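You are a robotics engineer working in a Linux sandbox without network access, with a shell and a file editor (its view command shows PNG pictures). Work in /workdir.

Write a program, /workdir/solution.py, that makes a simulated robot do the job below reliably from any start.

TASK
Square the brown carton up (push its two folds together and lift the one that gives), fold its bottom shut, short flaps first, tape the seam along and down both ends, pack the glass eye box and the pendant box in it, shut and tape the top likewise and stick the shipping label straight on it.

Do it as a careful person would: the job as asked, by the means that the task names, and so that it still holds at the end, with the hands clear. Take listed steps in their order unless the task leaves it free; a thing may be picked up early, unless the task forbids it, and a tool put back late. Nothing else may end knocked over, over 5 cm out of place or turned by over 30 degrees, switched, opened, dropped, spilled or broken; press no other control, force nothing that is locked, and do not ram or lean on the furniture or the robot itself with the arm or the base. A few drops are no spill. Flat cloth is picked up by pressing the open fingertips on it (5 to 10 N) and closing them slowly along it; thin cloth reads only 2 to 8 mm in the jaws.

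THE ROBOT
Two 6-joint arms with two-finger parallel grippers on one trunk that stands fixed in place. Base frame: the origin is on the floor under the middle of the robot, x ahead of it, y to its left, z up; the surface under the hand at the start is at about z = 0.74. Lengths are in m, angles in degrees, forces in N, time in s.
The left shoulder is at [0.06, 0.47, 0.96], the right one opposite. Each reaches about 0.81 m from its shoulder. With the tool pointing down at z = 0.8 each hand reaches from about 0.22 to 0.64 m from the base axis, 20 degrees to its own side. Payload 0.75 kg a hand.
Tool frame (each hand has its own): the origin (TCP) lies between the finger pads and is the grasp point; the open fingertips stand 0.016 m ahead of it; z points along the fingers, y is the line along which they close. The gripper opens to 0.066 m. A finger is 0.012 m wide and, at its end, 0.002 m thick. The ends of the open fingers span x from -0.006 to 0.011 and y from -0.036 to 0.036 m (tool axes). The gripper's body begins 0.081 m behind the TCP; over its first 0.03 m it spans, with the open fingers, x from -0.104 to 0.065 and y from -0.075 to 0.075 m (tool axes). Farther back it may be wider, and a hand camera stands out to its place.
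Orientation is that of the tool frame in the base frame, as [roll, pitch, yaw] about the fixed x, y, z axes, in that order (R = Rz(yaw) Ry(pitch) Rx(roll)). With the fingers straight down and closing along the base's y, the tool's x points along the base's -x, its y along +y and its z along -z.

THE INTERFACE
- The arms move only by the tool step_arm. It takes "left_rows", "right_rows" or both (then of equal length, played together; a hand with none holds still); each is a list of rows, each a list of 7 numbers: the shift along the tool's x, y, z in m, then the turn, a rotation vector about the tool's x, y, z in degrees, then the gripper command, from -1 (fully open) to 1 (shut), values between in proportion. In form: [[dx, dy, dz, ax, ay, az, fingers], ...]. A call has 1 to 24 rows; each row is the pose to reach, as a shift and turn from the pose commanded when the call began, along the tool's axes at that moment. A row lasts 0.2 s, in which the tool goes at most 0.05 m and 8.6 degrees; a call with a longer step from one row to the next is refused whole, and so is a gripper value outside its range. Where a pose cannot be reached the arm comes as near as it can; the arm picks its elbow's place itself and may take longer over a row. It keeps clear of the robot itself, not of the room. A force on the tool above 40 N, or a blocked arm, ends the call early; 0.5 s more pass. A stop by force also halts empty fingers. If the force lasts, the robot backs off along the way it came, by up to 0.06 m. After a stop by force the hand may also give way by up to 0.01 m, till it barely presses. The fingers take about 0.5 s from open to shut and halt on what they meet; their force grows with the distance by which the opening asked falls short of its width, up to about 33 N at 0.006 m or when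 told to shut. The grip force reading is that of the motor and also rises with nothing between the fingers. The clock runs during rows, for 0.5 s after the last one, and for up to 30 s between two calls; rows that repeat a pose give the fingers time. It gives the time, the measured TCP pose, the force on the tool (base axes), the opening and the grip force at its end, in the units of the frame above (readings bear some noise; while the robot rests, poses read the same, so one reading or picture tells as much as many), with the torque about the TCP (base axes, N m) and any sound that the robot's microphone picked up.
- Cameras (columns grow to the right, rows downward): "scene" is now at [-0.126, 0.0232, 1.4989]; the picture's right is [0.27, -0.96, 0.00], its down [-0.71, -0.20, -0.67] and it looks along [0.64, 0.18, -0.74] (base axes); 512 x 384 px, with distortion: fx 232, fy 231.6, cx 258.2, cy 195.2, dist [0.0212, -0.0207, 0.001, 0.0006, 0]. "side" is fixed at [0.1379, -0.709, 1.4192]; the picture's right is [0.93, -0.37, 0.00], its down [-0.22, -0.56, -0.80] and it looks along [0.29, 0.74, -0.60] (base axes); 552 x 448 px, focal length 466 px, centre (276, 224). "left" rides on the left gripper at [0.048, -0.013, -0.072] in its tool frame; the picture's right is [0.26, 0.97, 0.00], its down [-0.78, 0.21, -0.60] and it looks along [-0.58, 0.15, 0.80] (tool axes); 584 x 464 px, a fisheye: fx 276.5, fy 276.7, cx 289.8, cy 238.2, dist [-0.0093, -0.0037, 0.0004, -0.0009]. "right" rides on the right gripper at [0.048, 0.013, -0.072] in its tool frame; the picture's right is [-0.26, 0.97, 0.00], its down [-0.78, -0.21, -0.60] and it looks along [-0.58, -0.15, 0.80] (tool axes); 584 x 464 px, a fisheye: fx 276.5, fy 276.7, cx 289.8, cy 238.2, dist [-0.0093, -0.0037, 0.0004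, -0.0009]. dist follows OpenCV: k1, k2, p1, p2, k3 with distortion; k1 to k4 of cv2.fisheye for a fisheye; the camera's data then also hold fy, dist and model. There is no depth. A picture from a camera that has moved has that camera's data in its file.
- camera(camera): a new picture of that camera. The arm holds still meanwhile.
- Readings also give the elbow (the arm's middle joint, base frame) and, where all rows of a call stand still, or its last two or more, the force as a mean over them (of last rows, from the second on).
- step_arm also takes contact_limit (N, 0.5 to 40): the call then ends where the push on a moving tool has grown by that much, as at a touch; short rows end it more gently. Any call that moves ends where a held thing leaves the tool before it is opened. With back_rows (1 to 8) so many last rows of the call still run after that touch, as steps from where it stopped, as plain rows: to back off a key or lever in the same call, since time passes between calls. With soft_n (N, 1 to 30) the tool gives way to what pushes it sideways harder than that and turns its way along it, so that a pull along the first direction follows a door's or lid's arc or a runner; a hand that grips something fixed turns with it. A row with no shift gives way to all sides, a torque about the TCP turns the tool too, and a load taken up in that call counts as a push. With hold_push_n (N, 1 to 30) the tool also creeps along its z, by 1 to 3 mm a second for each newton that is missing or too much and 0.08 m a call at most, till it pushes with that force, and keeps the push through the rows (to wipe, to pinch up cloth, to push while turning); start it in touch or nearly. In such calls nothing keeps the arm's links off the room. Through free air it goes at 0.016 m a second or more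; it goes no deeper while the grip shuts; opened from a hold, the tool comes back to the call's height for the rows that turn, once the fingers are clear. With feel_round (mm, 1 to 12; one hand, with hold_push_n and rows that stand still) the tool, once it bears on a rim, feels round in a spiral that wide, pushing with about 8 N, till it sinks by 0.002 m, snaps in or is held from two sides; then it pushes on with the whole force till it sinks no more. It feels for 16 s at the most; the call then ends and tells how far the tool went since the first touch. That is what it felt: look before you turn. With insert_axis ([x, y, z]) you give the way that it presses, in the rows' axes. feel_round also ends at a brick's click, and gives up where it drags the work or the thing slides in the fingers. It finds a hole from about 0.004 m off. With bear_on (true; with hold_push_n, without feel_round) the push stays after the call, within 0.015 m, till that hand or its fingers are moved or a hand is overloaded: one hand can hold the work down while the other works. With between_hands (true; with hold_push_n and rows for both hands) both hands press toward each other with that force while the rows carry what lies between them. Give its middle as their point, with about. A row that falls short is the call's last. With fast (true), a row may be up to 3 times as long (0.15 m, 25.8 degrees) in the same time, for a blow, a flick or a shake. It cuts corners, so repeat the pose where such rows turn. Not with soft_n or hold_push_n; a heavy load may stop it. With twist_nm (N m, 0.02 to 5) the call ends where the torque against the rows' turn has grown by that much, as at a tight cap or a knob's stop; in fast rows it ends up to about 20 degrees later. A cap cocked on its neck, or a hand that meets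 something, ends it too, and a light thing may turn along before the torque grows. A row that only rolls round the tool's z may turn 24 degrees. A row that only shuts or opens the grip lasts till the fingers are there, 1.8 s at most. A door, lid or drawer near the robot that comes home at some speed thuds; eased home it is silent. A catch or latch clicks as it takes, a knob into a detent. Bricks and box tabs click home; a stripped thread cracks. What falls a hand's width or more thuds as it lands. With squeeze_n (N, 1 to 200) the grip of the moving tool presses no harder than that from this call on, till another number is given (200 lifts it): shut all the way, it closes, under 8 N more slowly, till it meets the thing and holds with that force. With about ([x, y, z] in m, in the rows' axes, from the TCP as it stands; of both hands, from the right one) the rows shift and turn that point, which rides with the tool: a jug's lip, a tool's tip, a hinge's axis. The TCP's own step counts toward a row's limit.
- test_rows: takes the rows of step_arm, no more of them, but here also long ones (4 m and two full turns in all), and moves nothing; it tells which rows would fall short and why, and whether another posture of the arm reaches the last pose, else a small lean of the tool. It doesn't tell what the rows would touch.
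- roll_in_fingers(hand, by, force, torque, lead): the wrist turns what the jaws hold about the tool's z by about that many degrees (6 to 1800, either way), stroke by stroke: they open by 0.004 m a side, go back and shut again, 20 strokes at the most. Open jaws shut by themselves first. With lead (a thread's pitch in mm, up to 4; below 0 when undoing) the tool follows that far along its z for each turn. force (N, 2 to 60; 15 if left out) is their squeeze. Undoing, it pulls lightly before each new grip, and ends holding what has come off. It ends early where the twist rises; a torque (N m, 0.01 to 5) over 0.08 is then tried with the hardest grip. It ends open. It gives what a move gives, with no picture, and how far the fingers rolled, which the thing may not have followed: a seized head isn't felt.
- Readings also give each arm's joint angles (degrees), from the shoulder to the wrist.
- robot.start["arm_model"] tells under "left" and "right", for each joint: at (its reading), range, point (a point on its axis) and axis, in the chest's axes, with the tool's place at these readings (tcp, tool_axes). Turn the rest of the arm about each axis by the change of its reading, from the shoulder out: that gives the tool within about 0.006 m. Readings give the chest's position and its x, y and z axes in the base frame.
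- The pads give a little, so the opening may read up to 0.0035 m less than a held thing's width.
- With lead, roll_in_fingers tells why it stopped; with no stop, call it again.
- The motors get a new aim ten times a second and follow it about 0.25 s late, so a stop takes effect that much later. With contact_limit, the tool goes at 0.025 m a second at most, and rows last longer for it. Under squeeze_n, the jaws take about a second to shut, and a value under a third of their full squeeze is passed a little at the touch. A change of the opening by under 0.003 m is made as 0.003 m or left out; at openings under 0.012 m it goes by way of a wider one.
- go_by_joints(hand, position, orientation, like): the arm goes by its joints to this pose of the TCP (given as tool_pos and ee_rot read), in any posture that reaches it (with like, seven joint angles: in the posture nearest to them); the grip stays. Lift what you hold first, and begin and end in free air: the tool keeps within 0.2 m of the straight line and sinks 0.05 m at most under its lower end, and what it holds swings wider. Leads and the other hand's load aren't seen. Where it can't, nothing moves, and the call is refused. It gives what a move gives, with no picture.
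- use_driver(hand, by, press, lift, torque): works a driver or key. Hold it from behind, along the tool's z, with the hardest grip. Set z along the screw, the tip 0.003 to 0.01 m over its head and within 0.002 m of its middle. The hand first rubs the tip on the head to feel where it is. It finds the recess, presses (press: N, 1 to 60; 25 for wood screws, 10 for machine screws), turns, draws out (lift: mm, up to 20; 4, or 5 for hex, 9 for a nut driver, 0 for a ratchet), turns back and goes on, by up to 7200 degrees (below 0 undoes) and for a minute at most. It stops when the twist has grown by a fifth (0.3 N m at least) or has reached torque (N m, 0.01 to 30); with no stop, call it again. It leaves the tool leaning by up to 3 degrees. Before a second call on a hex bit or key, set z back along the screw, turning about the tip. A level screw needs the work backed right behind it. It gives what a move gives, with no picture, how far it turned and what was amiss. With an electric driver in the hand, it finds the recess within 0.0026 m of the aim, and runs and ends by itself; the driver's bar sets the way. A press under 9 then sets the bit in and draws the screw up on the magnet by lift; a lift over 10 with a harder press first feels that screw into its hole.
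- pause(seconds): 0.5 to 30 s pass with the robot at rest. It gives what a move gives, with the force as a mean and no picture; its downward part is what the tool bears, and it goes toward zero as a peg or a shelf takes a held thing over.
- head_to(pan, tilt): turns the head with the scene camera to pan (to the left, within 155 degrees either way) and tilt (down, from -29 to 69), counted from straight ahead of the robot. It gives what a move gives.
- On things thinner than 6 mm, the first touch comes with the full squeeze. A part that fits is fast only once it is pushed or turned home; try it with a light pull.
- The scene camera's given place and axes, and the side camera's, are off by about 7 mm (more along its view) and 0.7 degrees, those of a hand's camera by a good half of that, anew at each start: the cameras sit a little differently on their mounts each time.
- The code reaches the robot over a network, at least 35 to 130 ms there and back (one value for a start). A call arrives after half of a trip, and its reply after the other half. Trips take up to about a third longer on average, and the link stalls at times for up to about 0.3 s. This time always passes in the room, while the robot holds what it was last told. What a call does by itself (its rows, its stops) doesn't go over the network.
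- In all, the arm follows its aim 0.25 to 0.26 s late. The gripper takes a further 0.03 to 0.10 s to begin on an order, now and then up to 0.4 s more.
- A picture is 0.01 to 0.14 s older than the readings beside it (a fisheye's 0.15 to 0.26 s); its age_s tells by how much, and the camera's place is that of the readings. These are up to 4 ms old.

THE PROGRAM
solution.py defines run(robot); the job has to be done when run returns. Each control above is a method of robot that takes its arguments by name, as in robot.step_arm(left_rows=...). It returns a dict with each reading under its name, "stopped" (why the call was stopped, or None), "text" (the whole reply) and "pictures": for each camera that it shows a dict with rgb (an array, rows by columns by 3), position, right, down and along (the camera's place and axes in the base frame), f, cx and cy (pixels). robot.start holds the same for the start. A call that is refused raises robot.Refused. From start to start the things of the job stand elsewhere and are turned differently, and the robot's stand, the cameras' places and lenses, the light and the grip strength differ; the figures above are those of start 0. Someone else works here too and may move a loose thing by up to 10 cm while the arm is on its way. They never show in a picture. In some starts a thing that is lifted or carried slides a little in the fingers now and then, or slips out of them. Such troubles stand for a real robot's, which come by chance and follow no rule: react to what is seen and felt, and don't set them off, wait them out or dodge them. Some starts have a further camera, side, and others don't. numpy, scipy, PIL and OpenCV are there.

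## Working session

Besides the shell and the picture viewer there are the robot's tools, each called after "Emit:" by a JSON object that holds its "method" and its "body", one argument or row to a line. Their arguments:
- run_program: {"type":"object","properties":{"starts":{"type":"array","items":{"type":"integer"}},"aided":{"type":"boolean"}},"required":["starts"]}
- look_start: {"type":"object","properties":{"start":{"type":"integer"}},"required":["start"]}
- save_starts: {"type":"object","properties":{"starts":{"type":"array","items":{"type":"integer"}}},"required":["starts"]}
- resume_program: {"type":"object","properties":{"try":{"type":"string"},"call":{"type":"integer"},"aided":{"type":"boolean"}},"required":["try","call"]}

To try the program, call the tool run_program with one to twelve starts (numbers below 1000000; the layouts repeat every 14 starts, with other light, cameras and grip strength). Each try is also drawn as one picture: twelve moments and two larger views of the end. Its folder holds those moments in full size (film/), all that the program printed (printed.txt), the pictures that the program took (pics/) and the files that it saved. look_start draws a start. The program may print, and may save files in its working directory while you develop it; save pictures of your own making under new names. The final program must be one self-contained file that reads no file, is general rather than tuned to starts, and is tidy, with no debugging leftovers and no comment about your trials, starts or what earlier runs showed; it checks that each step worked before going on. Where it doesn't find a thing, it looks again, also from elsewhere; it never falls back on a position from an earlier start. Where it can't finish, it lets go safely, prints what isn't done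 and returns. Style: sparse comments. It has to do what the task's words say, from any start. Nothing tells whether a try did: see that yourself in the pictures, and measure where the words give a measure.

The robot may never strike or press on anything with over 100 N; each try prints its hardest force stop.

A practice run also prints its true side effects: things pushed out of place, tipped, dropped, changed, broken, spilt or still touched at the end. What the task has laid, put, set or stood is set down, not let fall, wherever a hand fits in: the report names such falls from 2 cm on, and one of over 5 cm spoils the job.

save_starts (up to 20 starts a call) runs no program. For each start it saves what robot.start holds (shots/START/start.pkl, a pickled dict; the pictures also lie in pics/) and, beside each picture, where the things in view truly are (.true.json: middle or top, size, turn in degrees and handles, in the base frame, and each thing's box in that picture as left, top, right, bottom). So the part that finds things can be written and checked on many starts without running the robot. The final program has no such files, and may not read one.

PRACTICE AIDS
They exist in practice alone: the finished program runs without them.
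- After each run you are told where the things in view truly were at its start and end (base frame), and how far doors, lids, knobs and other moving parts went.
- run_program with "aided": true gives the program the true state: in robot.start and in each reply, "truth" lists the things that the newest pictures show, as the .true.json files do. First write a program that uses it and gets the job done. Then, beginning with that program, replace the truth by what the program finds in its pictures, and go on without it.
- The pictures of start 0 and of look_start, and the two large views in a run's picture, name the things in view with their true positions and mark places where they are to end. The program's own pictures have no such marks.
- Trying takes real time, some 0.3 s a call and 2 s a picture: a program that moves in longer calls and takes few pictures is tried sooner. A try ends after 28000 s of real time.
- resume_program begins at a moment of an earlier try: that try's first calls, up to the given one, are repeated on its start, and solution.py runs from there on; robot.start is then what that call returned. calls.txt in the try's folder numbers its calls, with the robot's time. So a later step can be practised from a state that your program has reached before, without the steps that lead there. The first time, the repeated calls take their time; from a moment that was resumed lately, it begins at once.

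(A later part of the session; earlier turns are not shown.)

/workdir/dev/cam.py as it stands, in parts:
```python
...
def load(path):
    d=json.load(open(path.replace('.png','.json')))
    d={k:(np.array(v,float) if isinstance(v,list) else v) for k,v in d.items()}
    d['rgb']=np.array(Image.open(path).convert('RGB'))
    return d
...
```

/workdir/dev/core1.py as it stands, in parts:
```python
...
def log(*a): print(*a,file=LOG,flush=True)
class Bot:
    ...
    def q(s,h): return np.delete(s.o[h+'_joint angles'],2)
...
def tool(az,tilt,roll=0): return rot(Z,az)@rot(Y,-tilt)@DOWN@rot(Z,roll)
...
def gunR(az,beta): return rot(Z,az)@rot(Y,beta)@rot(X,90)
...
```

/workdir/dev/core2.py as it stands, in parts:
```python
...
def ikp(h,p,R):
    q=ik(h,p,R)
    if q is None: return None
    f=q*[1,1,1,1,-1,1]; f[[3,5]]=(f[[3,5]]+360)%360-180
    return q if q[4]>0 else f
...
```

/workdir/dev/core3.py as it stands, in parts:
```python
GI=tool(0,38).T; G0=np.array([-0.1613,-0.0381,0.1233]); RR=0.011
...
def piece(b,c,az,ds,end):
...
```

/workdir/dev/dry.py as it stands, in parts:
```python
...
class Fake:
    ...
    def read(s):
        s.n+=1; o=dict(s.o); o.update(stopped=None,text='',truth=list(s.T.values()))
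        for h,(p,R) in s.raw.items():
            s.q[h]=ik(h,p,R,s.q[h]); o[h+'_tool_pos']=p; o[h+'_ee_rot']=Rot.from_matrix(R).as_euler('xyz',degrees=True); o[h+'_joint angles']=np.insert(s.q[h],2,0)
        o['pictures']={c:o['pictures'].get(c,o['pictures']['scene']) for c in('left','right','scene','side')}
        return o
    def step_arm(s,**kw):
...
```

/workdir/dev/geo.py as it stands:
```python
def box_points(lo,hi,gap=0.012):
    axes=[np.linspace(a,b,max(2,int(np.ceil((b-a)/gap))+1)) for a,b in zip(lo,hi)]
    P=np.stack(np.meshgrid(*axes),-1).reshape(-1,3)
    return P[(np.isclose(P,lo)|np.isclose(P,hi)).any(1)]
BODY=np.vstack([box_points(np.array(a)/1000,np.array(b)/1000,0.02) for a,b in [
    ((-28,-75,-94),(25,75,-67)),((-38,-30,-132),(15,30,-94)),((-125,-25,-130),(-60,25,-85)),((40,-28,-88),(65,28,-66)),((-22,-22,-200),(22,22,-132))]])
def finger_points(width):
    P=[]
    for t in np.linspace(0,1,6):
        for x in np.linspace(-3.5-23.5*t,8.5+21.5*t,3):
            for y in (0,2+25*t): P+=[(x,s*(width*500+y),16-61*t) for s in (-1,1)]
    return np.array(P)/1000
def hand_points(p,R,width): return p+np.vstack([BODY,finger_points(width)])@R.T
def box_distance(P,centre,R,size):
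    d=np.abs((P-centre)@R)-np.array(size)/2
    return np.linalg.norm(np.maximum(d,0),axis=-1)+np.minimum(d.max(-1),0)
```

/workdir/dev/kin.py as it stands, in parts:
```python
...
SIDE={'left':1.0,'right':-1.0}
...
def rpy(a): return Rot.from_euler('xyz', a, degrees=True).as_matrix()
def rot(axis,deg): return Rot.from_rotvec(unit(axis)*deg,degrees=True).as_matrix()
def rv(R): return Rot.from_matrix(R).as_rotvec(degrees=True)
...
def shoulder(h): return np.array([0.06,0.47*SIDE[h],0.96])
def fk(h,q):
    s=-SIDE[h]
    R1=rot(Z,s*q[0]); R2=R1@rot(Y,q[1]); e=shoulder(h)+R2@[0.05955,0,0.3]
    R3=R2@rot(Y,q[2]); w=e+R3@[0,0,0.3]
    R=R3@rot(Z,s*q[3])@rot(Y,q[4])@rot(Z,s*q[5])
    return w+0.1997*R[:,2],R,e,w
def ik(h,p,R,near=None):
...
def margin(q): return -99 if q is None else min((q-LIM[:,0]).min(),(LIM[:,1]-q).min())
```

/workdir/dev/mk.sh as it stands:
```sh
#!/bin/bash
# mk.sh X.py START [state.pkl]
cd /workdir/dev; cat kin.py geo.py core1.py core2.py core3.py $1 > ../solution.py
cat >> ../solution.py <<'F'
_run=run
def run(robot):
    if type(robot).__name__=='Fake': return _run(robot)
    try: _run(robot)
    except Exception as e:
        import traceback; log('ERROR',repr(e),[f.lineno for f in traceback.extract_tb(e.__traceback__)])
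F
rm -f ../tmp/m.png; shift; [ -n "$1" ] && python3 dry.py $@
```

```bash
cd /workdir; cat > tmp/s5.py <<'E'
import os; os.chdir('/workdir/tmp/dry')
exec(''.join(open('/workdir/dev/'+f).read() for f in ('kin.py','geo.py','core1.py','core2.py','core3.py')))
def pose(p,az,be):
    R=gunR(az,be)@GI.T; return p-R@G0,R
for rim in (0.919,0.833):
  for cx,cy in ((0.39,-0.085),(0.39,-0.04)):
    for A in (-88,-80,-72,-64,-56,-48,-40):
        c=np.array([cx,cy,rim]); Q=rot(Z,A); out=[]
        for u,z,be in [(0.13,-0.055,162),(0.08,0.011,130),(0.08,0.011,115),(0.08,0.011,100),(0.1,0.011,85),(0.1,0.011,70),(0,0.011,110),(-0.1,0.011,110),(-0.145,-0.01,110)]:
            p,R=pose(c+Q@[u,0,z],A,be); q=ikp('right',p,R); d=np.linalg.norm(p-0.1997*R[:,2]-shoulder('right'))
            out.append('      --       ' if q is None else f'{d*100:2.0f}{q[3]:4.0f}{q[4]:4.0f}{q[5]%360:5.0f}')
        print(f'{cy:6.3f}',f'{A:4d}','|'.join(out))
E
python3 tmp/s5.py; python3 -c "
import pickle
o=pickle.load(open('/workdir/shots/1/start.pkl','rb'))
print([j['range'] for j in o['arm_model']['right']['joints']] if 'joints' in o['arm_model']['right'] else o['arm_model']['right'])
import numpy as np
for k,v in pickle.load(open('/workdir/dev/cal.pkl','rb')).items(): print(k,{h:np.round(x,1).tolist() for h,x in v.items()})"
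```

```text
-0.085  -88 21 119  74   84|28  44  13  178|33 -26  28  242|39 -42  49  249|44 -48  65  244|49 -54  79  238|39 -45  42  263|46 -48  51  270|48 -50  52  274
-0.085  -80 27 110  72   94|31  68  25  148|35   4  24  206|40 -30  40  232|44 -43  56  234|48 -53  70  232|39 -33  34  246|45 -43  42  261|47 -47  44  267
-0.085  -72 34 102  71  103|34  71  35  139|37  30  27  175|41 -14  35  211|44 -36  47  221|47 -50  62  225|40 -14  28  222|44 -34  35  247|45 -41  36  257
-0.085  -64 40  95  73  112|38  71  43  136|40  43  34  157|42   4  33  188|44 -25  41  206|46 -46  53  217|41   9  28  194|44 -19  30  228|44 -30  30  242
-0.085  -56 46  89  75  122|43  68  52  135|43  49  42  147|44  20  36  168|45 -11  37  187|46 -39  45  206|43  27  32  171|43   1  28  204|43 -13  25  220
-0.085  -48 52  84  79  132|47  66  59  136|47  52  50  141|46  31  42  153|46   4  37  168|45 -29  39  191|44  38  38  156|44  20  30  181|43   9  25  194
-0.085  -40 58  80  85  145|52  63  67  138|50  53  58  138|49  37  48  143|48  17  40  151|46 -15  34  173|47  45  46  146|44  34  36  162|43  29  28  170
-0.040  -88 20 132  74   82|29  -6   8  234|35 -38  32  258|42 -45  52  254|47 -49  68  246|52 -54  83  236|42 -47  46  268|49 -48  54  271|52 -49  56  273
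-0.040  -80 26 120  70   91|32  61  16  159|37 -14  24  227|42 -36  43  240|46 -45  59  237|51 -52  74  232|42 -38  37  253|48 -44  46  262|50 -46  48  266
-0.040  -72 33 110  68  101|35  70  27  144|39  16  24  192|43 -23  37  221|46 -39  51  226|50 -50  66  226|42 -23  30  233|47 -36  39  251|49 -41  40  258
-0.040  -64 39 101  69  111|39  70  37  140|41  35  30  168|44  -6  34  200|46 -29  44  212|49 -47  57  218|43  -2  28  207|46 -24  33  234|47 -32  33  245
-0.040  -56 46  93  71  121|43  68  46  139|44  44  38  154|46  11  35  179|47 -17  40  196|48 -41  49  209|45  18  30  183|46  -7  30  213|47 -18  28  227
-0.040  -48 52  87  75  132|48  65  54  139|48  48  46  147|48  24  40  162|48  -3  38  177|48 -32  42  196|46  32  36  165|46  12  30  190|46   1  26  203
-0.040  -40 58  82  81  146|52  63  63  141|51  50  55  144|50  32  46  150|50  11  40  160|48 -20  37  180|48  40  43  153|47  27  34  171|46  21  28  179
-0.085  -88 24 122  83   68|22 142  15   79|28 -60  14  278|34 -55  37  268|39 -56  54  259|45 -58  70  251|34 -63  32  286|42 -61  41  288|44 -62  43  291
-0.085  -80 29 114  77   80|26 113  25   99|30  15   6  194|34 -47  27  252|38 -54  45  250|43 -59  61  246|34 -56  21  272|40 -59  32  281|43 -62  35  287
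-0.085  -72 36 106  74   91|30  99  33  106|32  64  15  139|35 -26  19  224|38 -49  35  238|42 -59  52  241|35 -32  12  240|39 -54  23  270|41 -61  26  280
-0.085  -64 42  98  74  102|35  89  40  111|35  68  24  128|37   7  17  184|39 -38  27  221|41 -57  43  234|36  21  11  181|39 -38  15  248|40 -55  18  269
-0.085  -56 48  91  75  113|40  81  47  115|39  67  33  124|39  33  21  153|40 -18  22  195|41 -53  34  224|38  49  19  147|39   1  12  203|39 -32  10  241
-0.085  -48 53  85  79  125|44  75  54  120|43  64  42  123|41  45  29  136|41   7  21  165|40 -44  26  210|40  57  27  134|39  39  16  160|39  25   9  177
-0.085  -40 59  80  84  141|49  69  62  124|47  62  50  123|44  49  37  127|43  27  25  140|41 -26  19  186|42  59  36  127|40  54  24  139|39  56  16  141
-0.040  -88 23 134  87   68|24-176  13   43|30 -68  20  291|37 -57  42  272|42 -55  58  260|48 -56  74  250|38 -63  36  288|45 -59  45  287|48 -59  47  288
-0.040  -80 28 124  78   78|27 130  18   88|32 -44   8  258|37 -51  31  259|41 -54  49  252|47 -57  65  245|37 -58  26  277|44 -57  36  280|47 -59  39  284
-0.040  -72 35 114  73   89|31 106  26  104|34  46   9  161|38 -37  22  238|41 -50  39  242|45 -57  56  240|38 -44  16  255|43 -53  27  271|45 -57  30  278
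-0.040  -64 41 104  71  100|36  93  34  112|37  63  19  137|39 -10  18  205|41 -42  31  228|44 -56  47  234|39  -4  12  209|42 -41  19  254|44 -52  22  267
-0.040  -56 47  96  72  112|40  83  42  117|40  64  28  131|41  19  20  169|42 -27  25  207|44 -53  38  225|40  35  16  164|42 -14  14  221|43 -37  14  247
-0.040  -48 53  89  75  125|45  76  50  122|44  63  37  128|43  37  26  147|43  -5  22  179|44 -46  30  213|42  50  24  144|42  23  15  178|42   3  11  202
-0.040  -40 59  82  80  141|50  70  58  127|48  60  46  127|46  44  34  135|45  17  25  153|44 -33  23  194|44  55  33  134|43  45  21  151|42  42  14  157
{'at': [62.15, 27.3, 0.0, 51.83, 0.21, 101.81, 61.9], 'range': [[-175.0, 175.0], [-104.0, 70.0], [0.0, 0.0], [2.0, 178.0], [-175.0, 175.0], [-105.0, 126.0], [-175.0, 175.0]], 'point': [[0.06, -0.47, -0.0481], [0.06, -0.47, 0.0], [0.06, -0.47, 0.0], [0.149, -0.3015, 0.2393], [0.2408, -0.1279, 0.2769], [0.2867, -0.0411, 0.2958], [0.2855, -0.0424, 0.1911]], 'axis': [[0.0, 0.0, 1.0], [-0.8841, 0.4672, 0.0], [0.0, 0.0, 0.0], [-0.8841, 0.4672, 0.0], [0.4589, 0.8683, 0.1884], [-0.8844, 0.4666, 0.0035], [-0.0108, -0.013, -0.9999]], 'slides': [False, False, False, False, False, False, False], 'tcp': [0.2846, -0.0436, 0.0961], 'tool_axes': [[-0.9999, -0.0041, 0.0101], [-0.0042, 0.9999, -0.0129], [-0.01, -0.013, -0.9999]]}
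0 {'right': [-0.3, -0.7, 0.3, 1.8, -2.5, 4.6, 0.1, -0.2, 0.0, -3.8, -2.9, 5.8, -8.6, -1.0, -0.1], 'left': [-0.5, 0.1, -0.7, 1.3, 0.2, -2.9, -0.0, -0.3, 0.0, 2.7, 1.2, -2.3, -4.2, -0.6, -4.6]}
1 {'right': [1.6, 0.3, -0.7, -6.3, 0.2, -1.7, 0.1, -0.3, -0.0, -0.6, 1.2, -1.0, -7.1, 5.7, -1.6], 'left': [-0.7, 0.1, -0.2, 3.1, -1.7, -0.6, -0.3, -0.5, 0.0, -0.1, -0.3, -4.8, -2.7, 3.9, 0.2]}
3 {'right': [-0.9, -1.2, 0.1, 3.4, 0.9, 1.2, -0.0, 0.2, 0.0, -3.6, -5.1, -1.6, 2.2, -2.9, -7.8], 'left': [-0.6, 0.2, -0.6, 0.7, -0.5, -1.6, 0.0, 0.1, 0.0, 3.4, -1.6, -2.7, -6.2, -0.1, -1.1]}
```

```bash
cd /workdir
cat > dev/e29.py <<'E'
def run(robot):
    if type(robot).__name__=='Fake': return
    rng=np.random.default_rng(0); o=robot.start; D=[]; cmd={}; q={}
    for h in SIDE:
        t=o['clock']; p=np.array(o[h+'_tool_pos']).round(3); e=np.array(o[h+'_ee_rot'])
        o=robot.go_by_joints(hand=h,position=list(p),orientation=list(e),like=list(o[h+'_joint angles'])); cmd[h]=(p,rpy(e)); q[h]=ik(h,*cmd[h])
        log(h,o['clock']-t,o['stopped'],(o[h+'_tool_pos']-p)*1000,np.delete(o[h+'_joint angles'],2)-q[h])
    log(o['text'])
    for k in range(26):
        tg={}
        for h in SIDE:
            while 1:
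                p=np.array([rng.uniform(0.25,0.6),SIDE[h]*rng.uniform(0.14,0.5),rng.uniform(0.92,1.15)]); R=tool(rng.uniform(-40,40)-40*SIDE[h],rng.uniform(0,60),rng.uniform(-40,40))
                if k%2: p=cmd[h][0]+rng.normal(0,0.015,3); R=cmd[h][1]
                z=ik(h,p,R)
                if z is not None and margin(z)>10 and z[4]>15 and z[2]>25 and abs(z[3])<100 and p[2]>0.9 and p[1]*SIDE[h]>0.13: break
            tg[h]=z
        n=int(max(np.abs(tg[h]-q[h]).max() for h in SIDE)/3.2)+1
        for i in range(0,n,24):
            rows={}
            for h in SIDE:
                P=[fk(h,q[h]+(tg[h]-q[h])*j/n)[:2] for j in range(i+1,min(n,i+24)+1)]; p0,R0=cmd[h]
                rows[h+'_rows']=[[*(R0.T@(p-p0)),*rv(R0.T@R),-1] for p,R in P]; cmd[h]=P[-1]
            o=robot.step_arm(**rows)
            if o['stopped']: log(k,o['stopped'])
        for h in SIDE: D.append((h,q[h],tg[h],np.delete(o[h+'_joint angles'],2),np.array(o[h+'_tool_pos']),rpy(o[h+'_ee_rot']),o[h+'_ft_force'])); q[h]=tg[h]
    pickle.dump(D,open('sag.pkl','wb'))
    h='right'
    for z in ([20,0,120,0,10,10],[20,0,120,0,-10,10]):
        p,R,_,_=fk(h,z); t=o['clock']; o=robot.go_by_joints(hand=h,position=list(p),orientation=list(Rot.from_matrix(R).as_euler('xyz',degrees=True)),like=list(np.insert(z,2,0).astype(float))); log(o['clock']-t,o['stopped'],o[h+'_joint angles'])
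    P=[fk(h,np.array([20,0,120,-3*j,-10-3*j,10]))[:2] for j in range(1,12)]
    o=robot.step_arm(right_rows=[[*(R.T@(a-p)),*rv(R.T@B),-1] for a,B in P]); log(o['stopped'],o[h+'_joint angles'])
    log(robot.test_rows(right_rows=[[0,0,0.01,0,0,0,-1]]))
E
dev/mk.sh e29.py 0
```

```text
dry ok
```

Emit:
{"method": "run_program", "body": {
  "starts": [0,3],
  "aided": true
}}

```text
start 0: the program ran to its end; ended at 108 s after 39 calls; force stops 0; side effects: none; picture: runs/050_start0/film.png
truly, at the start (base frame, m): brown carton middle [0.412, -0.028, 0.742], turned -90.0 degrees; glass eye box middle [0.297, 0.156, 0.765], turned -52.0 degrees; brown carton inside top [0.375, -0.028, 0.836], turned -90.0 degrees; pendant box middle [0.402, 0.206, 0.76], turned 94.0 degrees; shipping label middle [0.51, 0.18, 0.815], turned -90.0 degrees; brown carton left bottom flap middle [0.326, -0.015, 0.749], turned to 0.0 degrees (shut 90.0, open 0.0); brown carton front bottom flap middle [0.322, -0.028, 0.742], turned to 0.0 degrees (shut 90.0, open 0.0); brown carton left wall middle [0.412, -0.015, 0.749], turned to 2.0 degrees (shut 90.0, open 0.0); brown carton back bottom flap middle [0.322, -0.212, 0.752], turned to 0.0 degrees (shut 90.0, open 0.0); brown carton back wall middle [0.412, -0.212, 0.752], turned to 178.0 degrees (shut 90.0, open 0.0); brown carton right bottom flap middle [0.326, -0.225, 0.745], turned to -0.0 degrees (shut 90.0, open 0.0); brown carton left top flap middle [0.498, -0.015, 0.749], turned to 0.0 degrees (shut 90.0, open 0.0); brown carton front top flap middle [0.502, -0.028, 0.742], turned to 0.0 degrees (shut 90.0, open 0.0); brown carton right wall middle [0.412, -0.225, 0.745], turned to 2.0 degrees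 (shut 90.0, open 0.0); brown carton back top flap middle [0.502, -0.212, 0.752], turned to 0.0 degrees (shut 90.0, open 0.0); brown carton right top flap middle [0.498, -0.225, 0.745], turned to -0.0 degrees (shut 90.0, open 0.0)
truly, at the end (base frame, m): brown carton middle [0.412, -0.028, 0.742], turned -90.0 degrees; glass eye box middle [0.297, 0.156, 0.765], turned -52.0 degrees; brown carton inside top [0.375, -0.028, 0.836], turned -90.0 degrees; pendant box middle [0.402, 0.206, 0.76], turned 94.0 degrees; shipping label middle [0.51, 0.18, 0.815], turned -90.0 degrees; label feeder middle [0.536, 0.18, 0.777], turned -90.0 degrees; brown carton back top flap middle [0.502, -0.212, 0.752], turned to 0.0 degrees (shut 90.0, open 0.0); brown carton right top flap middle [0.498, -0.225, 0.745], turned to -0.0 degrees (shut 90.0, open 0.0); brown carton back wall middle [0.412, -0.212, 0.752], turned to 178.0 degrees (shut 90.0, open 0.0); brown carton right wall middle [0.412, -0.225, 0.745], turned to 2.0 degrees (shut 90.0, open 0.0); red tape gun middle [0.474, -0.426, 0.769], turned 10.0 degrees; brown carton back bottom flap middle [0.322, -0.212, 0.752], turned to 0.0 degrees (shut 90.0, open 0.0); brown carton right bottom flap middle [0.326, -0.225, 0.745], turned to -0.0 degrees (shut 90.0, open 0.0); brown carton left top flap middle [0.498, -0.015, 0.749], turned to 0.0 degrees (shut 90.0, open 0.0); brown carton front top flap middle [0.502, -0.028, 0.742], turned to 0.0 degrees (shut 90.0, open 0.0)
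truly, parts that move: brown carton left bottom flap turns from 90 (shut) to 0 (open) degrees: 0 at the start, 0 to 0 on the way, 0 at the end; brown carton front bottom flap turns from 90 (shut) to 0 (open) degrees: 0 at the start, 0 to 0 on the way, 0 at the end; brown carton left wall turns from 90 (shut) to 0 (open) degrees: 2 at the start, 2 to 2 on the way, 2 at the end; brown carton back bottom flap turns from 90 (shut) to 0 (open) degrees: 0 at the start, 0 to 0 on the way, 0 at the end; brown carton back wall turns from 90 (shut) to 0 (open) degrees: 178 at the start, 178 to 178 on the way, 178 at the end; brown carton right bottom flap turns from 90 (shut) to 0 (open) degrees: -0 at the start, -0 to -0 on the way, -0 at the end; brown carton left top flap turns from 90 (shut) to 0 (open) degrees: 0 at the start, 0 to 0 on the way, 0 at the end; brown carton front top flap turns from 90 (shut) to 0 (open) degrees: 0 at the start, 0 to 0 on the way, 0 at the end

start 3: the program ran to its end; ended at 105 s after 39 calls; force stops 0; side effects: none; picture: runs/050_start3/film.png
truly, at the start (base frame, m): brown carton middle [0.408, -0.042, 0.742], turned -76.0 degrees; glass eye box middle [0.307, 0.154, 0.765], turned -81.0 degrees; brown carton inside top [0.372, -0.051, 0.836], turned -76.0 degrees; pendant box middle [0.402, 0.176, 0.76], turned -92.0 degrees; shipping label middle [0.559, 0.195, 0.815], turned -115.0 degrees; label feeder middle [0.583, 0.184, 0.777], turned -115.0 degrees; brown carton left bottom flap middle [0.321, -0.05, 0.749], turned to 0.0 degrees (shut 90.0, open 0.0); brown carton front bottom flap middle [0.32, -0.063, 0.742], turned to 0.0 degrees (shut 90.0, open 0.0); brown carton left wall middle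 [0.405, -0.03, 0.749], turned to 2.0 degrees (shut 90.0, open 0.0); brown carton back bottom flap middle [0.364, -0.243, 0.752], turned to 0.0 degrees (shut 90.0, open 0.0); brown carton back wall middle [0.451, -0.222, 0.752], turned to 178.0 degrees (shut 90.0, open 0.0); brown carton left top flap middle [0.489, -0.01, 0.749], turned to 0.0 degrees (shut 90.0, open 0.0); brown carton front top flap middle [0.495, -0.021, 0.742], turned to 0.0 degrees (shut 90.0, open 0.0); brown carton back top flap middle [0.539, -0.201, 0.752], turned to 0.0 degrees (shut 90.0, open 0.0)
truly, at the end (base frame, m): brown carton middle [0.408, -0.042, 0.742], turned -76.0 degrees; glass eye box middle [0.307, 0.154, 0.765], turned -81.0 degrees; brown carton inside top [0.372, -0.051, 0.836], turned -76.0 degrees; pendant box middle [0.402, 0.176, 0.76], turned -92.0 degrees; shipping label middle [0.559, 0.195, 0.815], turned -115.0 degrees; brown carton back top flap middle [0.539, -0.201, 0.752], turned to 0.0 degrees (shut 90.0, open 0.0); brown carton back wall middle [0.451, -0.222, 0.752], turned to 178.0 degrees (shut 90.0, open 0.0); label feeder middle [0.583, 0.184, 0.777], turned -115.0 degrees; brown carton back bottom flap middle [0.364, -0.243, 0.752], turned to 0.0 degrees (shut 90.0, open 0.0); red tape gun middle [0.574, -0.44, 0.769], turned 9.0 degrees; leaflet middle [0.8, -0.092, 0.873], turned -95.0 degrees
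truly, parts that move: brown carton left bottom flap turns from 90 (shut) to 0 (open) degrees: 0 at the start, 0 to 0 on the way, 0 at the end; brown carton front bottom flap turns from 90 (shut) to 0 (open) degrees: 0 at the start, 0 to 0 on the way, 0 at the end; brown carton left wall turns from 90 (shut) to 0 (open) degrees: 2 at the start, 2 to 2 on the way, 2 at the end; brown carton back bottom flap turns from 90 (shut) to 0 (open) degrees: 0 at the start, 0 to 0 on the way, 0 at the end; brown carton back wall turns from 90 (shut) to 0 (open) degrees: 178 at the start, 178 to 178 on the way, 178 at the end; brown carton left top flap turns from 90 (shut) to 0 (open) degrees: 0 at the start, 0 to 0 on the way, 0 at the end; brown carton front top flap turns from 90 (shut) to 0 (open) degrees: 0 at the start, 0 to 0 on the way, 0 at the end; brown carton back top flap turns from 90 (shut) to 0 (open) degrees: 0 at the start, 0 to 0 on the way, 0 at the end
```

```bash
cd /workdir; cut -c1-420 runs/050_start0/log.txt | grep -v "^left_\|^right_\|^chest"; head -2 runs/050_start3/log.txt; cat > tmp/sag.py <<'E'
exec(open('/workdir/dev/kin.py').read())
for r in ('050_start0','050_start3'):
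  D=pickle.load(open(f'/workdir/runs/{r}/sag.pkl','rb'))
  for h in SIDE:
    d=[x for x in D if x[0]==h]; E=np.array([x[3]-x[2] for x in d]); S=np.array([np.clip((x[2]-x[1])/0.8,-1,1) for x in d])
    Gq=[]
    for x in d:
        def hts(q):
            p,R,e,w=fk(h,q); return np.array([e[2],w[2],p[2]])
        Gq.append([(hts(x[2]+0.01*np.eye(6)[j])-hts(x[2]))/np.radians(0.01) for j in range(6)])
    Gq=np.array(Gq); print(r,h,'fk-vs-read',np.abs([fk(h,x[3])[0]-x[4] for x in d]).max().round(4))
    for j in range(6):
        g=Gq[:,j]@[0.9,0.9,0.5]*9.8
        A=np.c_[np.ones(len(d)),S[:,j],g,S[:,j]*abs(g)] if j in(1,2,4) else np.c_[np.ones(len(d)),S[:,j]]
        w=np.linalg.lstsq(A,E[:,j],rcond=None)[0]; print('  j',j,w.round(3),'raw sd',E[:,j].std().round(2),'res',(E[:,j]-A@w).std().round(2),'g',g.min().round(1),g.max().round(1))
E
python3 tmp/sag.py
```

```text
left 0.8 None [-0.1 -0.3 -2.1] [-0.0113  0.3114 -0.0082  0.0374  0.0389 -0.0072]
right 0.8 None [-0.2  0.1 -2.9] [ 0.0127  0.3321  0.0332  0.0072  0.0745 -0.085 ]
clock: 1.6
head pan, tilt: [16.0, 47.9]
1.8000000000000114 None [19.8, 0.2, 0.0, 120.0, 0.3, 10.6, 9.6]
1.1999999999999886 None [20.0, 0.3, 0.0, 120.3, 1.0, -9.6, 8.8]
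None [20.0, 0.4, 0.0, 120.3, -32.6, -42.3, 9.7]
{'stopped': None, 'text': 'every row is in reach', 'every row is in reach': '', 'truth': [{'name': 'brown carton', 'centre': [0.412, -0.028, 0.742], 'size': [0.21, 0.086, 0.004], 'yaw': -90.0, 'tilt': 0, 'foot_top_z': [0.74, 0.743]}, {'name': 'glass eye box', 'centre': [0.297, 0.156, 0.765], 'size': [0.11, 0.055, 0.05], 'yaw': -52.0, 'tilt': 0, 'foot_top_z': [0.74, 0.79]}, {'name': 'brown carton inside', 'top': [0.37
left 0.8 None [ 0.3  0.3 -1.7] [-0.0739  0.304  -0.188   0.0426  0.1901 -0.1935]
right 0.7 None [ 0.3 -0.2 -3.6] [-0.1194  0.356   0.1947  0.1309 -0.0088 -0.1083]
050_start0 left fk-vs-read 0.0007
  j 0 [-0.082 -0.169] raw sd 0.25 res 0.18 g 0.0 0.0
  j 1 [-0.101 -0.109 -0.158 -0.099] raw sd 0.63 res 0.18 g -9.2 -1.3
  j 2 [-1.126 -0.717 -0.387  0.073] raw sd 0.49 res 0.24 g -4.9 -3.7
  j 3 [-0.138 -0.326] raw sd 0.39 res 0.26 g -0.0 0.7
  j 4 [ 0.002 -0.334 -0.073  0.011] raw sd 0.39 res 0.23 g -0.8 0.2
  j 5 [-0.156 -0.245] raw sd 0.4 res 0.33 g 0.0 0.0
050_start0 right fk-vs-read 0.0007
  j 0 [-0.085 -0.24 ] raw sd 0.29 res 0.18 g -0.0 0.0
  j 1 [ 0.24  -0.326 -0.088 -0.037] raw sd 0.52 res 0.23 g -8.6 -0.2
  j 2 [ 1.294 -0.483  0.191  0.006] raw sd 0.48 res 0.22 g -4.8 -3.6
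  j 3 [-0.052 -0.223] raw sd 0.34 res 0.27 g -0.3 0.7
  j 4 [-0.074 -0.229 -0.701 -0.117] raw sd 0.36 res 0.19 g -0.7 0.2
  j 5 [-0.161 -0.264] raw sd 0.4 res 0.31 g -0.0 0.0
050_start3 left fk-vs-read 0.0007
  j 0 [ 0.015 -0.158] raw sd 0.21 res 0.14 g 0.0 0.0
  j 1 [ 0.117 -0.24  -0.101 -0.071] raw sd 0.6 res 0.13 g -9.2 -1.3
  j 2 [-0.228  0.324 -0.198 -0.175] raw sd 0.49 res 0.23 g -4.9 -3.7
  j 3 [-0.221 -0.247] raw sd 0.37 res 0.29 g -0.0 0.7
  j 4 [-0.08  -0.246 -0.251 -0.011] raw sd 0.31 res 0.2 g -0.8 0.2
  j 5 [-0.047 -0.095] raw sd 0.31 res 0.3 g 0.0 0.0
050_start3 right fk-vs-read 0.0006
  j 0 [-0.047 -0.161] raw sd 0.3 res 0.26 g -0.0 0.0
  j 1 [ 0.36  -0.256 -0.06  -0.049] raw sd 0.51 res 0.22 g -8.6 -0.2
  j 2 [ 0.821 -0.649  0.056  0.031] raw sd 0.5 res 0.15 g -4.8 -3.6
  j 3 [-0.072 -0.324] raw sd 0.45 res 0.33 g -0.3 0.7
  j 4 [-0.119 -0.227 -0.489  0.086] raw sd 0.31 res 0.21 g -0.7 0.2
  j 5 [-0.143 -0.173] raw sd 0.52 res 0.49 g -0.0 0.0
```

```bash
cd /workdir
for r in 010 011; do sed -n '/^def run/,/^_run/p' runs/${r}_start1/solution.py | cut -c1-260; done; cut -c1-140 runs/011_start1/log.txt | head -50
```

```text
def run(robot):
    b=Bot(robot,CAL[1],'/workdir/runs/008_start1/up.pkl'); b.show()
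    b.by('right',[0,0,0.008])
    b.go(step=0.01,left=(b.p['left']+[0,-0.11,0.004],),right=(b.p['right']+[0,-0.11,0],)); b.look('scene'); b.show()
    c=b.T['brown carton']; a=c['yaw']+90; Q=rot(Z,a); o=np.array([*c['centre'][:2],0.74])
    P=lambda x,y,z:o+Q@[x,y,z]
    RR=b.R['right']
    b.by('left',[0,0.07,0.03]); b.by('left',[0,0.18,0.15])
    def arc(t0,t1,r=0.177):
        path=[(tip(P(0,-0.105-r*np.cos(np.radians(t))-0.004*np.sin(np.radians(t)),r*np.sin(np.radians(t))+0.004),RR),RR,-0.2) for t in np.linspace(t0,t1,int(abs(t1-t0)/3)+2)]
        b.play({'right':path}); b.look('scene'); b.show(t1)
    arc(88,130); arc(130,150)
    b.save('over150')
    arc(150,165)
    b.save('over165')
    arc(165,100,0.19)
    b.by('right',Q@[0,-0.04,0.06],step=0.01); b.look('side'); b.show('rel')
    b.pause(10); b.look('scene'); b.show('rel')
    b.save('free')
def run(robot):
    b=Bot(robot,CAL[1],'/workdir/runs/009_start1/over.pkl'); b.show()
    for i in range(3): b.pause(30)
    b.look('scene'); b.show('held')
    b.by('right',[0,-0.02,0.04],step=0.005); b.look('scene'); b.show('rel')
    b.by('right',[0,-0.10,0.04],step=0.005); b.look('scene'); b.show('rel')
    b.by('right',[0,-0.05,0.04],step=0.005); b.look('scene'); b.show('rel')
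    b.pause(30); b.look('side'); b.show('rel')
    b.save('free')
TRUTH 42  ([0.394, 0.0, 0.742], -88.0, 0) lb=-0 fb=0 kb=0 rb=-0 lt=1 ft=0 kt=0 rt=-0 lw=129 kw=51 rw=129
TRUTH 46 held ([0.394, 0.0, 0.742], -88.0, 0) lb=-0 fb=0 kb=0 rb=0 lt=1 ft=0 kt=0 rt=0 lw=129 kw=51 rw=129
47 139 r [ 0.398 -0.021  0.939] e [ 0 -4 -6] [-1  1  0] F [5 5 1] w 39.9
TRUTH 48 rel ([0.394, 0.0, 0.742], -88.0, 0) lb=-0 fb=0 kb=0 rb=0 lt=1 ft=0 kt=0 rt=0 lw=116 kw=64 rw=116
49 145 r [ 0.398 -0.121  0.979] e [ 0 -4 -5] [0 1 0] F [4 3 0] w 39.9
TRUTH 50 rel ([0.394, 0.0, 0.742], -88.0, 0) lb=-0 fb=0 kb=0 rb=0 lt=1 ft=0 kt=0 rt=0 lw=78 kw=102 rw=78
51 148 r [ 0.398 -0.171  1.019] e [ 1 -4 -5] [0 1 0] F [5 4 0] w 39.9
TRUTH 52 rel ([0.394, 0.0, 0.742], -88.0, 0) lb=-0 fb=0 kb=0 rb=0 lt=1 ft=0 kt=0 rt=0 lw=78 kw=102 rw=78
TRUTH 54 rel ([0.394, 0.0, 0.742], -88.0, 0) lb=-0 fb=0 kb=0 rb=0 lt=1 ft=0 kt=0 rt=0 lw=78 kw=102 rw=78
SAVED free call 54
```

```bash
cd /workdir; for r in 006 007 008 009; do echo "== $r"; sed -n '/^def run/,/^_run/p' runs/${r}_start1/solution.py | cut -c1-260 | grep -v "_run\|except\|traceback\|^def run"; done; head -3 runs/011_start1/calls.txt | cut -c1-200; sed -n 1,60p runs/011_start1/calls.txt | cut -c1-60 | tr '\n' ';'
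```

```text
== 006
    b=Bot(robot,CAL[1]); b.show()
    c=b.T['brown carton']; a=c['yaw']+90; Q=rot(Z,a); o=np.array([*c['centre'][:2],0.74])
    P=lambda x,y,z:o+Q@[x,y,z]
    RL=Q@tool(-90,45); RR=Q@tool(90,20)
    b.go(left=(tip(P(0,0.105+0.016,0.1),RL),RL,1),right=(tip(P(0,-0.289-0.016,0.1),RR),RR,-0.2))
    for h,y,R in (('left',0.121,RL),('right',-0.305,RR)):
        b.reach(h,tip(P(0,y,0.022),R),tol=0.003)
        b.by(h,[0,0,-0.04],step=0.003,contact_limit=6); log(tipof(b,h))
    b.look('left','right')
    b.save('down')
    b.by('left',Q@[0,-0.014,0],step=0.005)
    b.by('right',Q@[0,0.04,0.001],step=0.003,contact_limit=8); b.look('scene'); b.show(); log(tipof(b,'left'),tipof(b,'right'))
    b.save('touch')
    for k in range(4):
        b.by('right',Q@[0,0.003,0.006],step=0.003); b.look('scene'); b.show()
    for th0 in (8,28,48,68):
        path=[(tip(P(0,-0.105-0.174*np.cos(np.radians(t))+0.006*np.sin(np.radians(t)),0.174*np.sin(np.radians(t))+0.006),RR),RR,-0.2) for t in np.linspace(th0,th0+20,8)]
        b.play({'right':path}); b.look('side'); b.show(th0)
    b.save('up')
    b.by('right',Q@[0,-0.1,0],step=0.01); b.look('side'); b.show('rel')
    b.pause(3); b.look('side'); b.show('rel')
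== 007
    b=Bot(robot,CAL[1]); b.show()
    c=b.T['brown carton']; a=c['yaw']+90; Q=rot(Z,a); o=np.array([*c['centre'][:2],0.74])
    P=lambda x,y,z:o+Q@[x,y,z]
    RL=Q@tool(-90,45); RR=Q@tool(90,20)
    b.go(left=(tip(P(0,0.105+0.016,0.1),RL),RL,1),right=(tip(P(0,-0.289-0.016,0.1),RR),RR,-0.2))
    for h,y,R in (('left',0.121,RL),('right',-0.305,RR)):
        b.reach(h,tip(P(0,y,0.022),R),tol=0.003)
        b.by(h,[0,0,-0.04],step=0.003,contact_limit=6); log(tipof(b,h)); b.by(h,[0,0,0.002])
    b.look('left','right')
    b.save('down')
    b.by('left',Q@[0,-0.014,0],step=0.005)
    b.by('right',Q@[0,0.04,0.001],step=0.003,contact_limit=8); b.look('scene'); b.show(); log(tipof(b,'left'),tipof(b,'right'))
    b.save('touch')
    for k in range(4):
        b.by('right',Q@[0,0.003,0.006],step=0.003); b.look('scene'); b.show()
    for th0 in (8,28,48,68):
        path=[(tip(P(0,-0.105-0.174*np.cos(np.radians(t))+0.006*np.sin(np.radians(t)),0.174*np.sin(np.radians(t))+0.006),RR),RR,-0.2) for t in np.linspace(th0,th0+20,8)]
        b.play({'right':path}); b.look('side'); b.show(th0)
    b.save('up')
    b.by('right',Q@[0,-0.1,0],step=0.01); b.look('side'); b.show('rel')
    b.pause(3); b.look('side'); b.show('rel')
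== 008
    b=Bot(robot,CAL[1],'/workdir/runs/007_start1/touch.pkl'); b.show()
    c=b.T['brown carton']; a=c['yaw']+90; Q=rot(Z,a); o=np.array([*c['centre'][:2],0.74])
    P=lambda x,y,z:o+Q@[x,y,z]
    RR=b.R['right']
    for k in range(2):
        b.by('right',Q@[0,0.007,0.0],step=0.003); log(b.F('left'))
    for k in range(3):
        b.by('right',Q@[0,0.001,0.008],step=0.003); b.look('scene'); b.show(); log(b.F('left'))
    for th0 in (8,28,48,68):
        path=[(tip(P(0,-0.105-0.170*np.cos(np.radians(t))-0.004*np.sin(np.radians(t)),0.170*np.sin(np.radians(t))+0.004),RR),RR,-0.2) for t in np.linspace(th0,th0+20,8)]
        b.play({'right':path}); b.look('side'); b.show(th0)
    b.save('up')
    b.by('right',Q@[0,-0.1,0],step=0.01); b.look('side'); b.show('rel')
    b.pause(3); b.look('side'); b.show('rel')
== 009
    b=Bot(robot,CAL[1],'/workdir/runs/008_start1/up.pkl'); b.show()
    c=b.T['brown carton']; a=c['yaw']+90; Q=rot(Z,a); o=np.array([*c['centre'][:2],0.74])
    P=lambda x,y,z:o+Q@[x,y,z]
    RR=b.R['right']
    b.by('right',[0,0,0.004])
    b.by('left',[0,0.07,0.03]); b.look('scene'); b.show()
    b.by('left',[0,0.05,0.1])
    for th0 in (88,98,108,118):
        path=[(tip(P(0,-0.105-0.177*np.cos(np.radians(t))-0.004*np.sin(np.radians(t)),0.177*np.sin(np.radians(t))+0.004),RR),RR,-0.2) for t in np.linspace(th0,th0+10,5)]
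        b.play({'right':path}); b.look('side'); b.show(th0)
    b.save('over')
    b.by('right',Q@[0,-0.02,0.04],step=0.01); b.look('side'); b.show('rel')
    b.by('right',Q@[0,-0.1,0.04],step=0.01); b.look('side'); b.show('rel')
    b.pause(3); b.look('scene'); b.show('rel')
1 4.0 s step_arm
2 5.2 s step_arm
3 6.0 s step_arm
1 4.0 s step_arm;2 5.2 s step_arm;3 6.0 s step_arm;4 8.5 s step_arm;5 9.2 s step_arm;6 10.4 s step_arm;7 11.2 s step_arm;8 13.8 s step_arm;9 14.7 s step_arm;10 14.7 s camera;11 14.8 s camera;12 16.1 s step_arm;13 18.8 s step_arm;14 18.9 s camera;15 20.1 s step_arm;16 21.3 s step_arm;17 22.5 s step_arm;18 22.6 s camera;19 23.8 s step_arm;20 23.9 s camera;21 25.1 s step_arm;22 25.1 s camera;23 27.4 s step_arm;24 27.5 s camera;25 29.7 s step_arm;26 29.7 s camera;27 31.9 s step_arm;28 32.0 s camera;29 34.3 s step_arm;30 34.4 s camera;31 35.4 s step_arm;32 36.6 s step_arm;33 36.6 s camera;34 38.1 s step_arm;35 39.7 s step_arm;36 39.8 s camera;37 41.4 s step_arm;38 41.5 s camera;39 43.1 s step_arm;40 43.1 s camera;41 44.9 s step_arm;42 45.0 s camera;43 75.6 s pause;44 106.2 s pause;45 136.8 s pause;46 136.9 s camera;47 139.3 s step_arm;48 139.4 s camera;49 144.6 s step_arm;50 144.7 s camera;51 147.9 s step_arm;52 147.9 s camera;53 178.6 s pause;54 178.6 s camera;
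```

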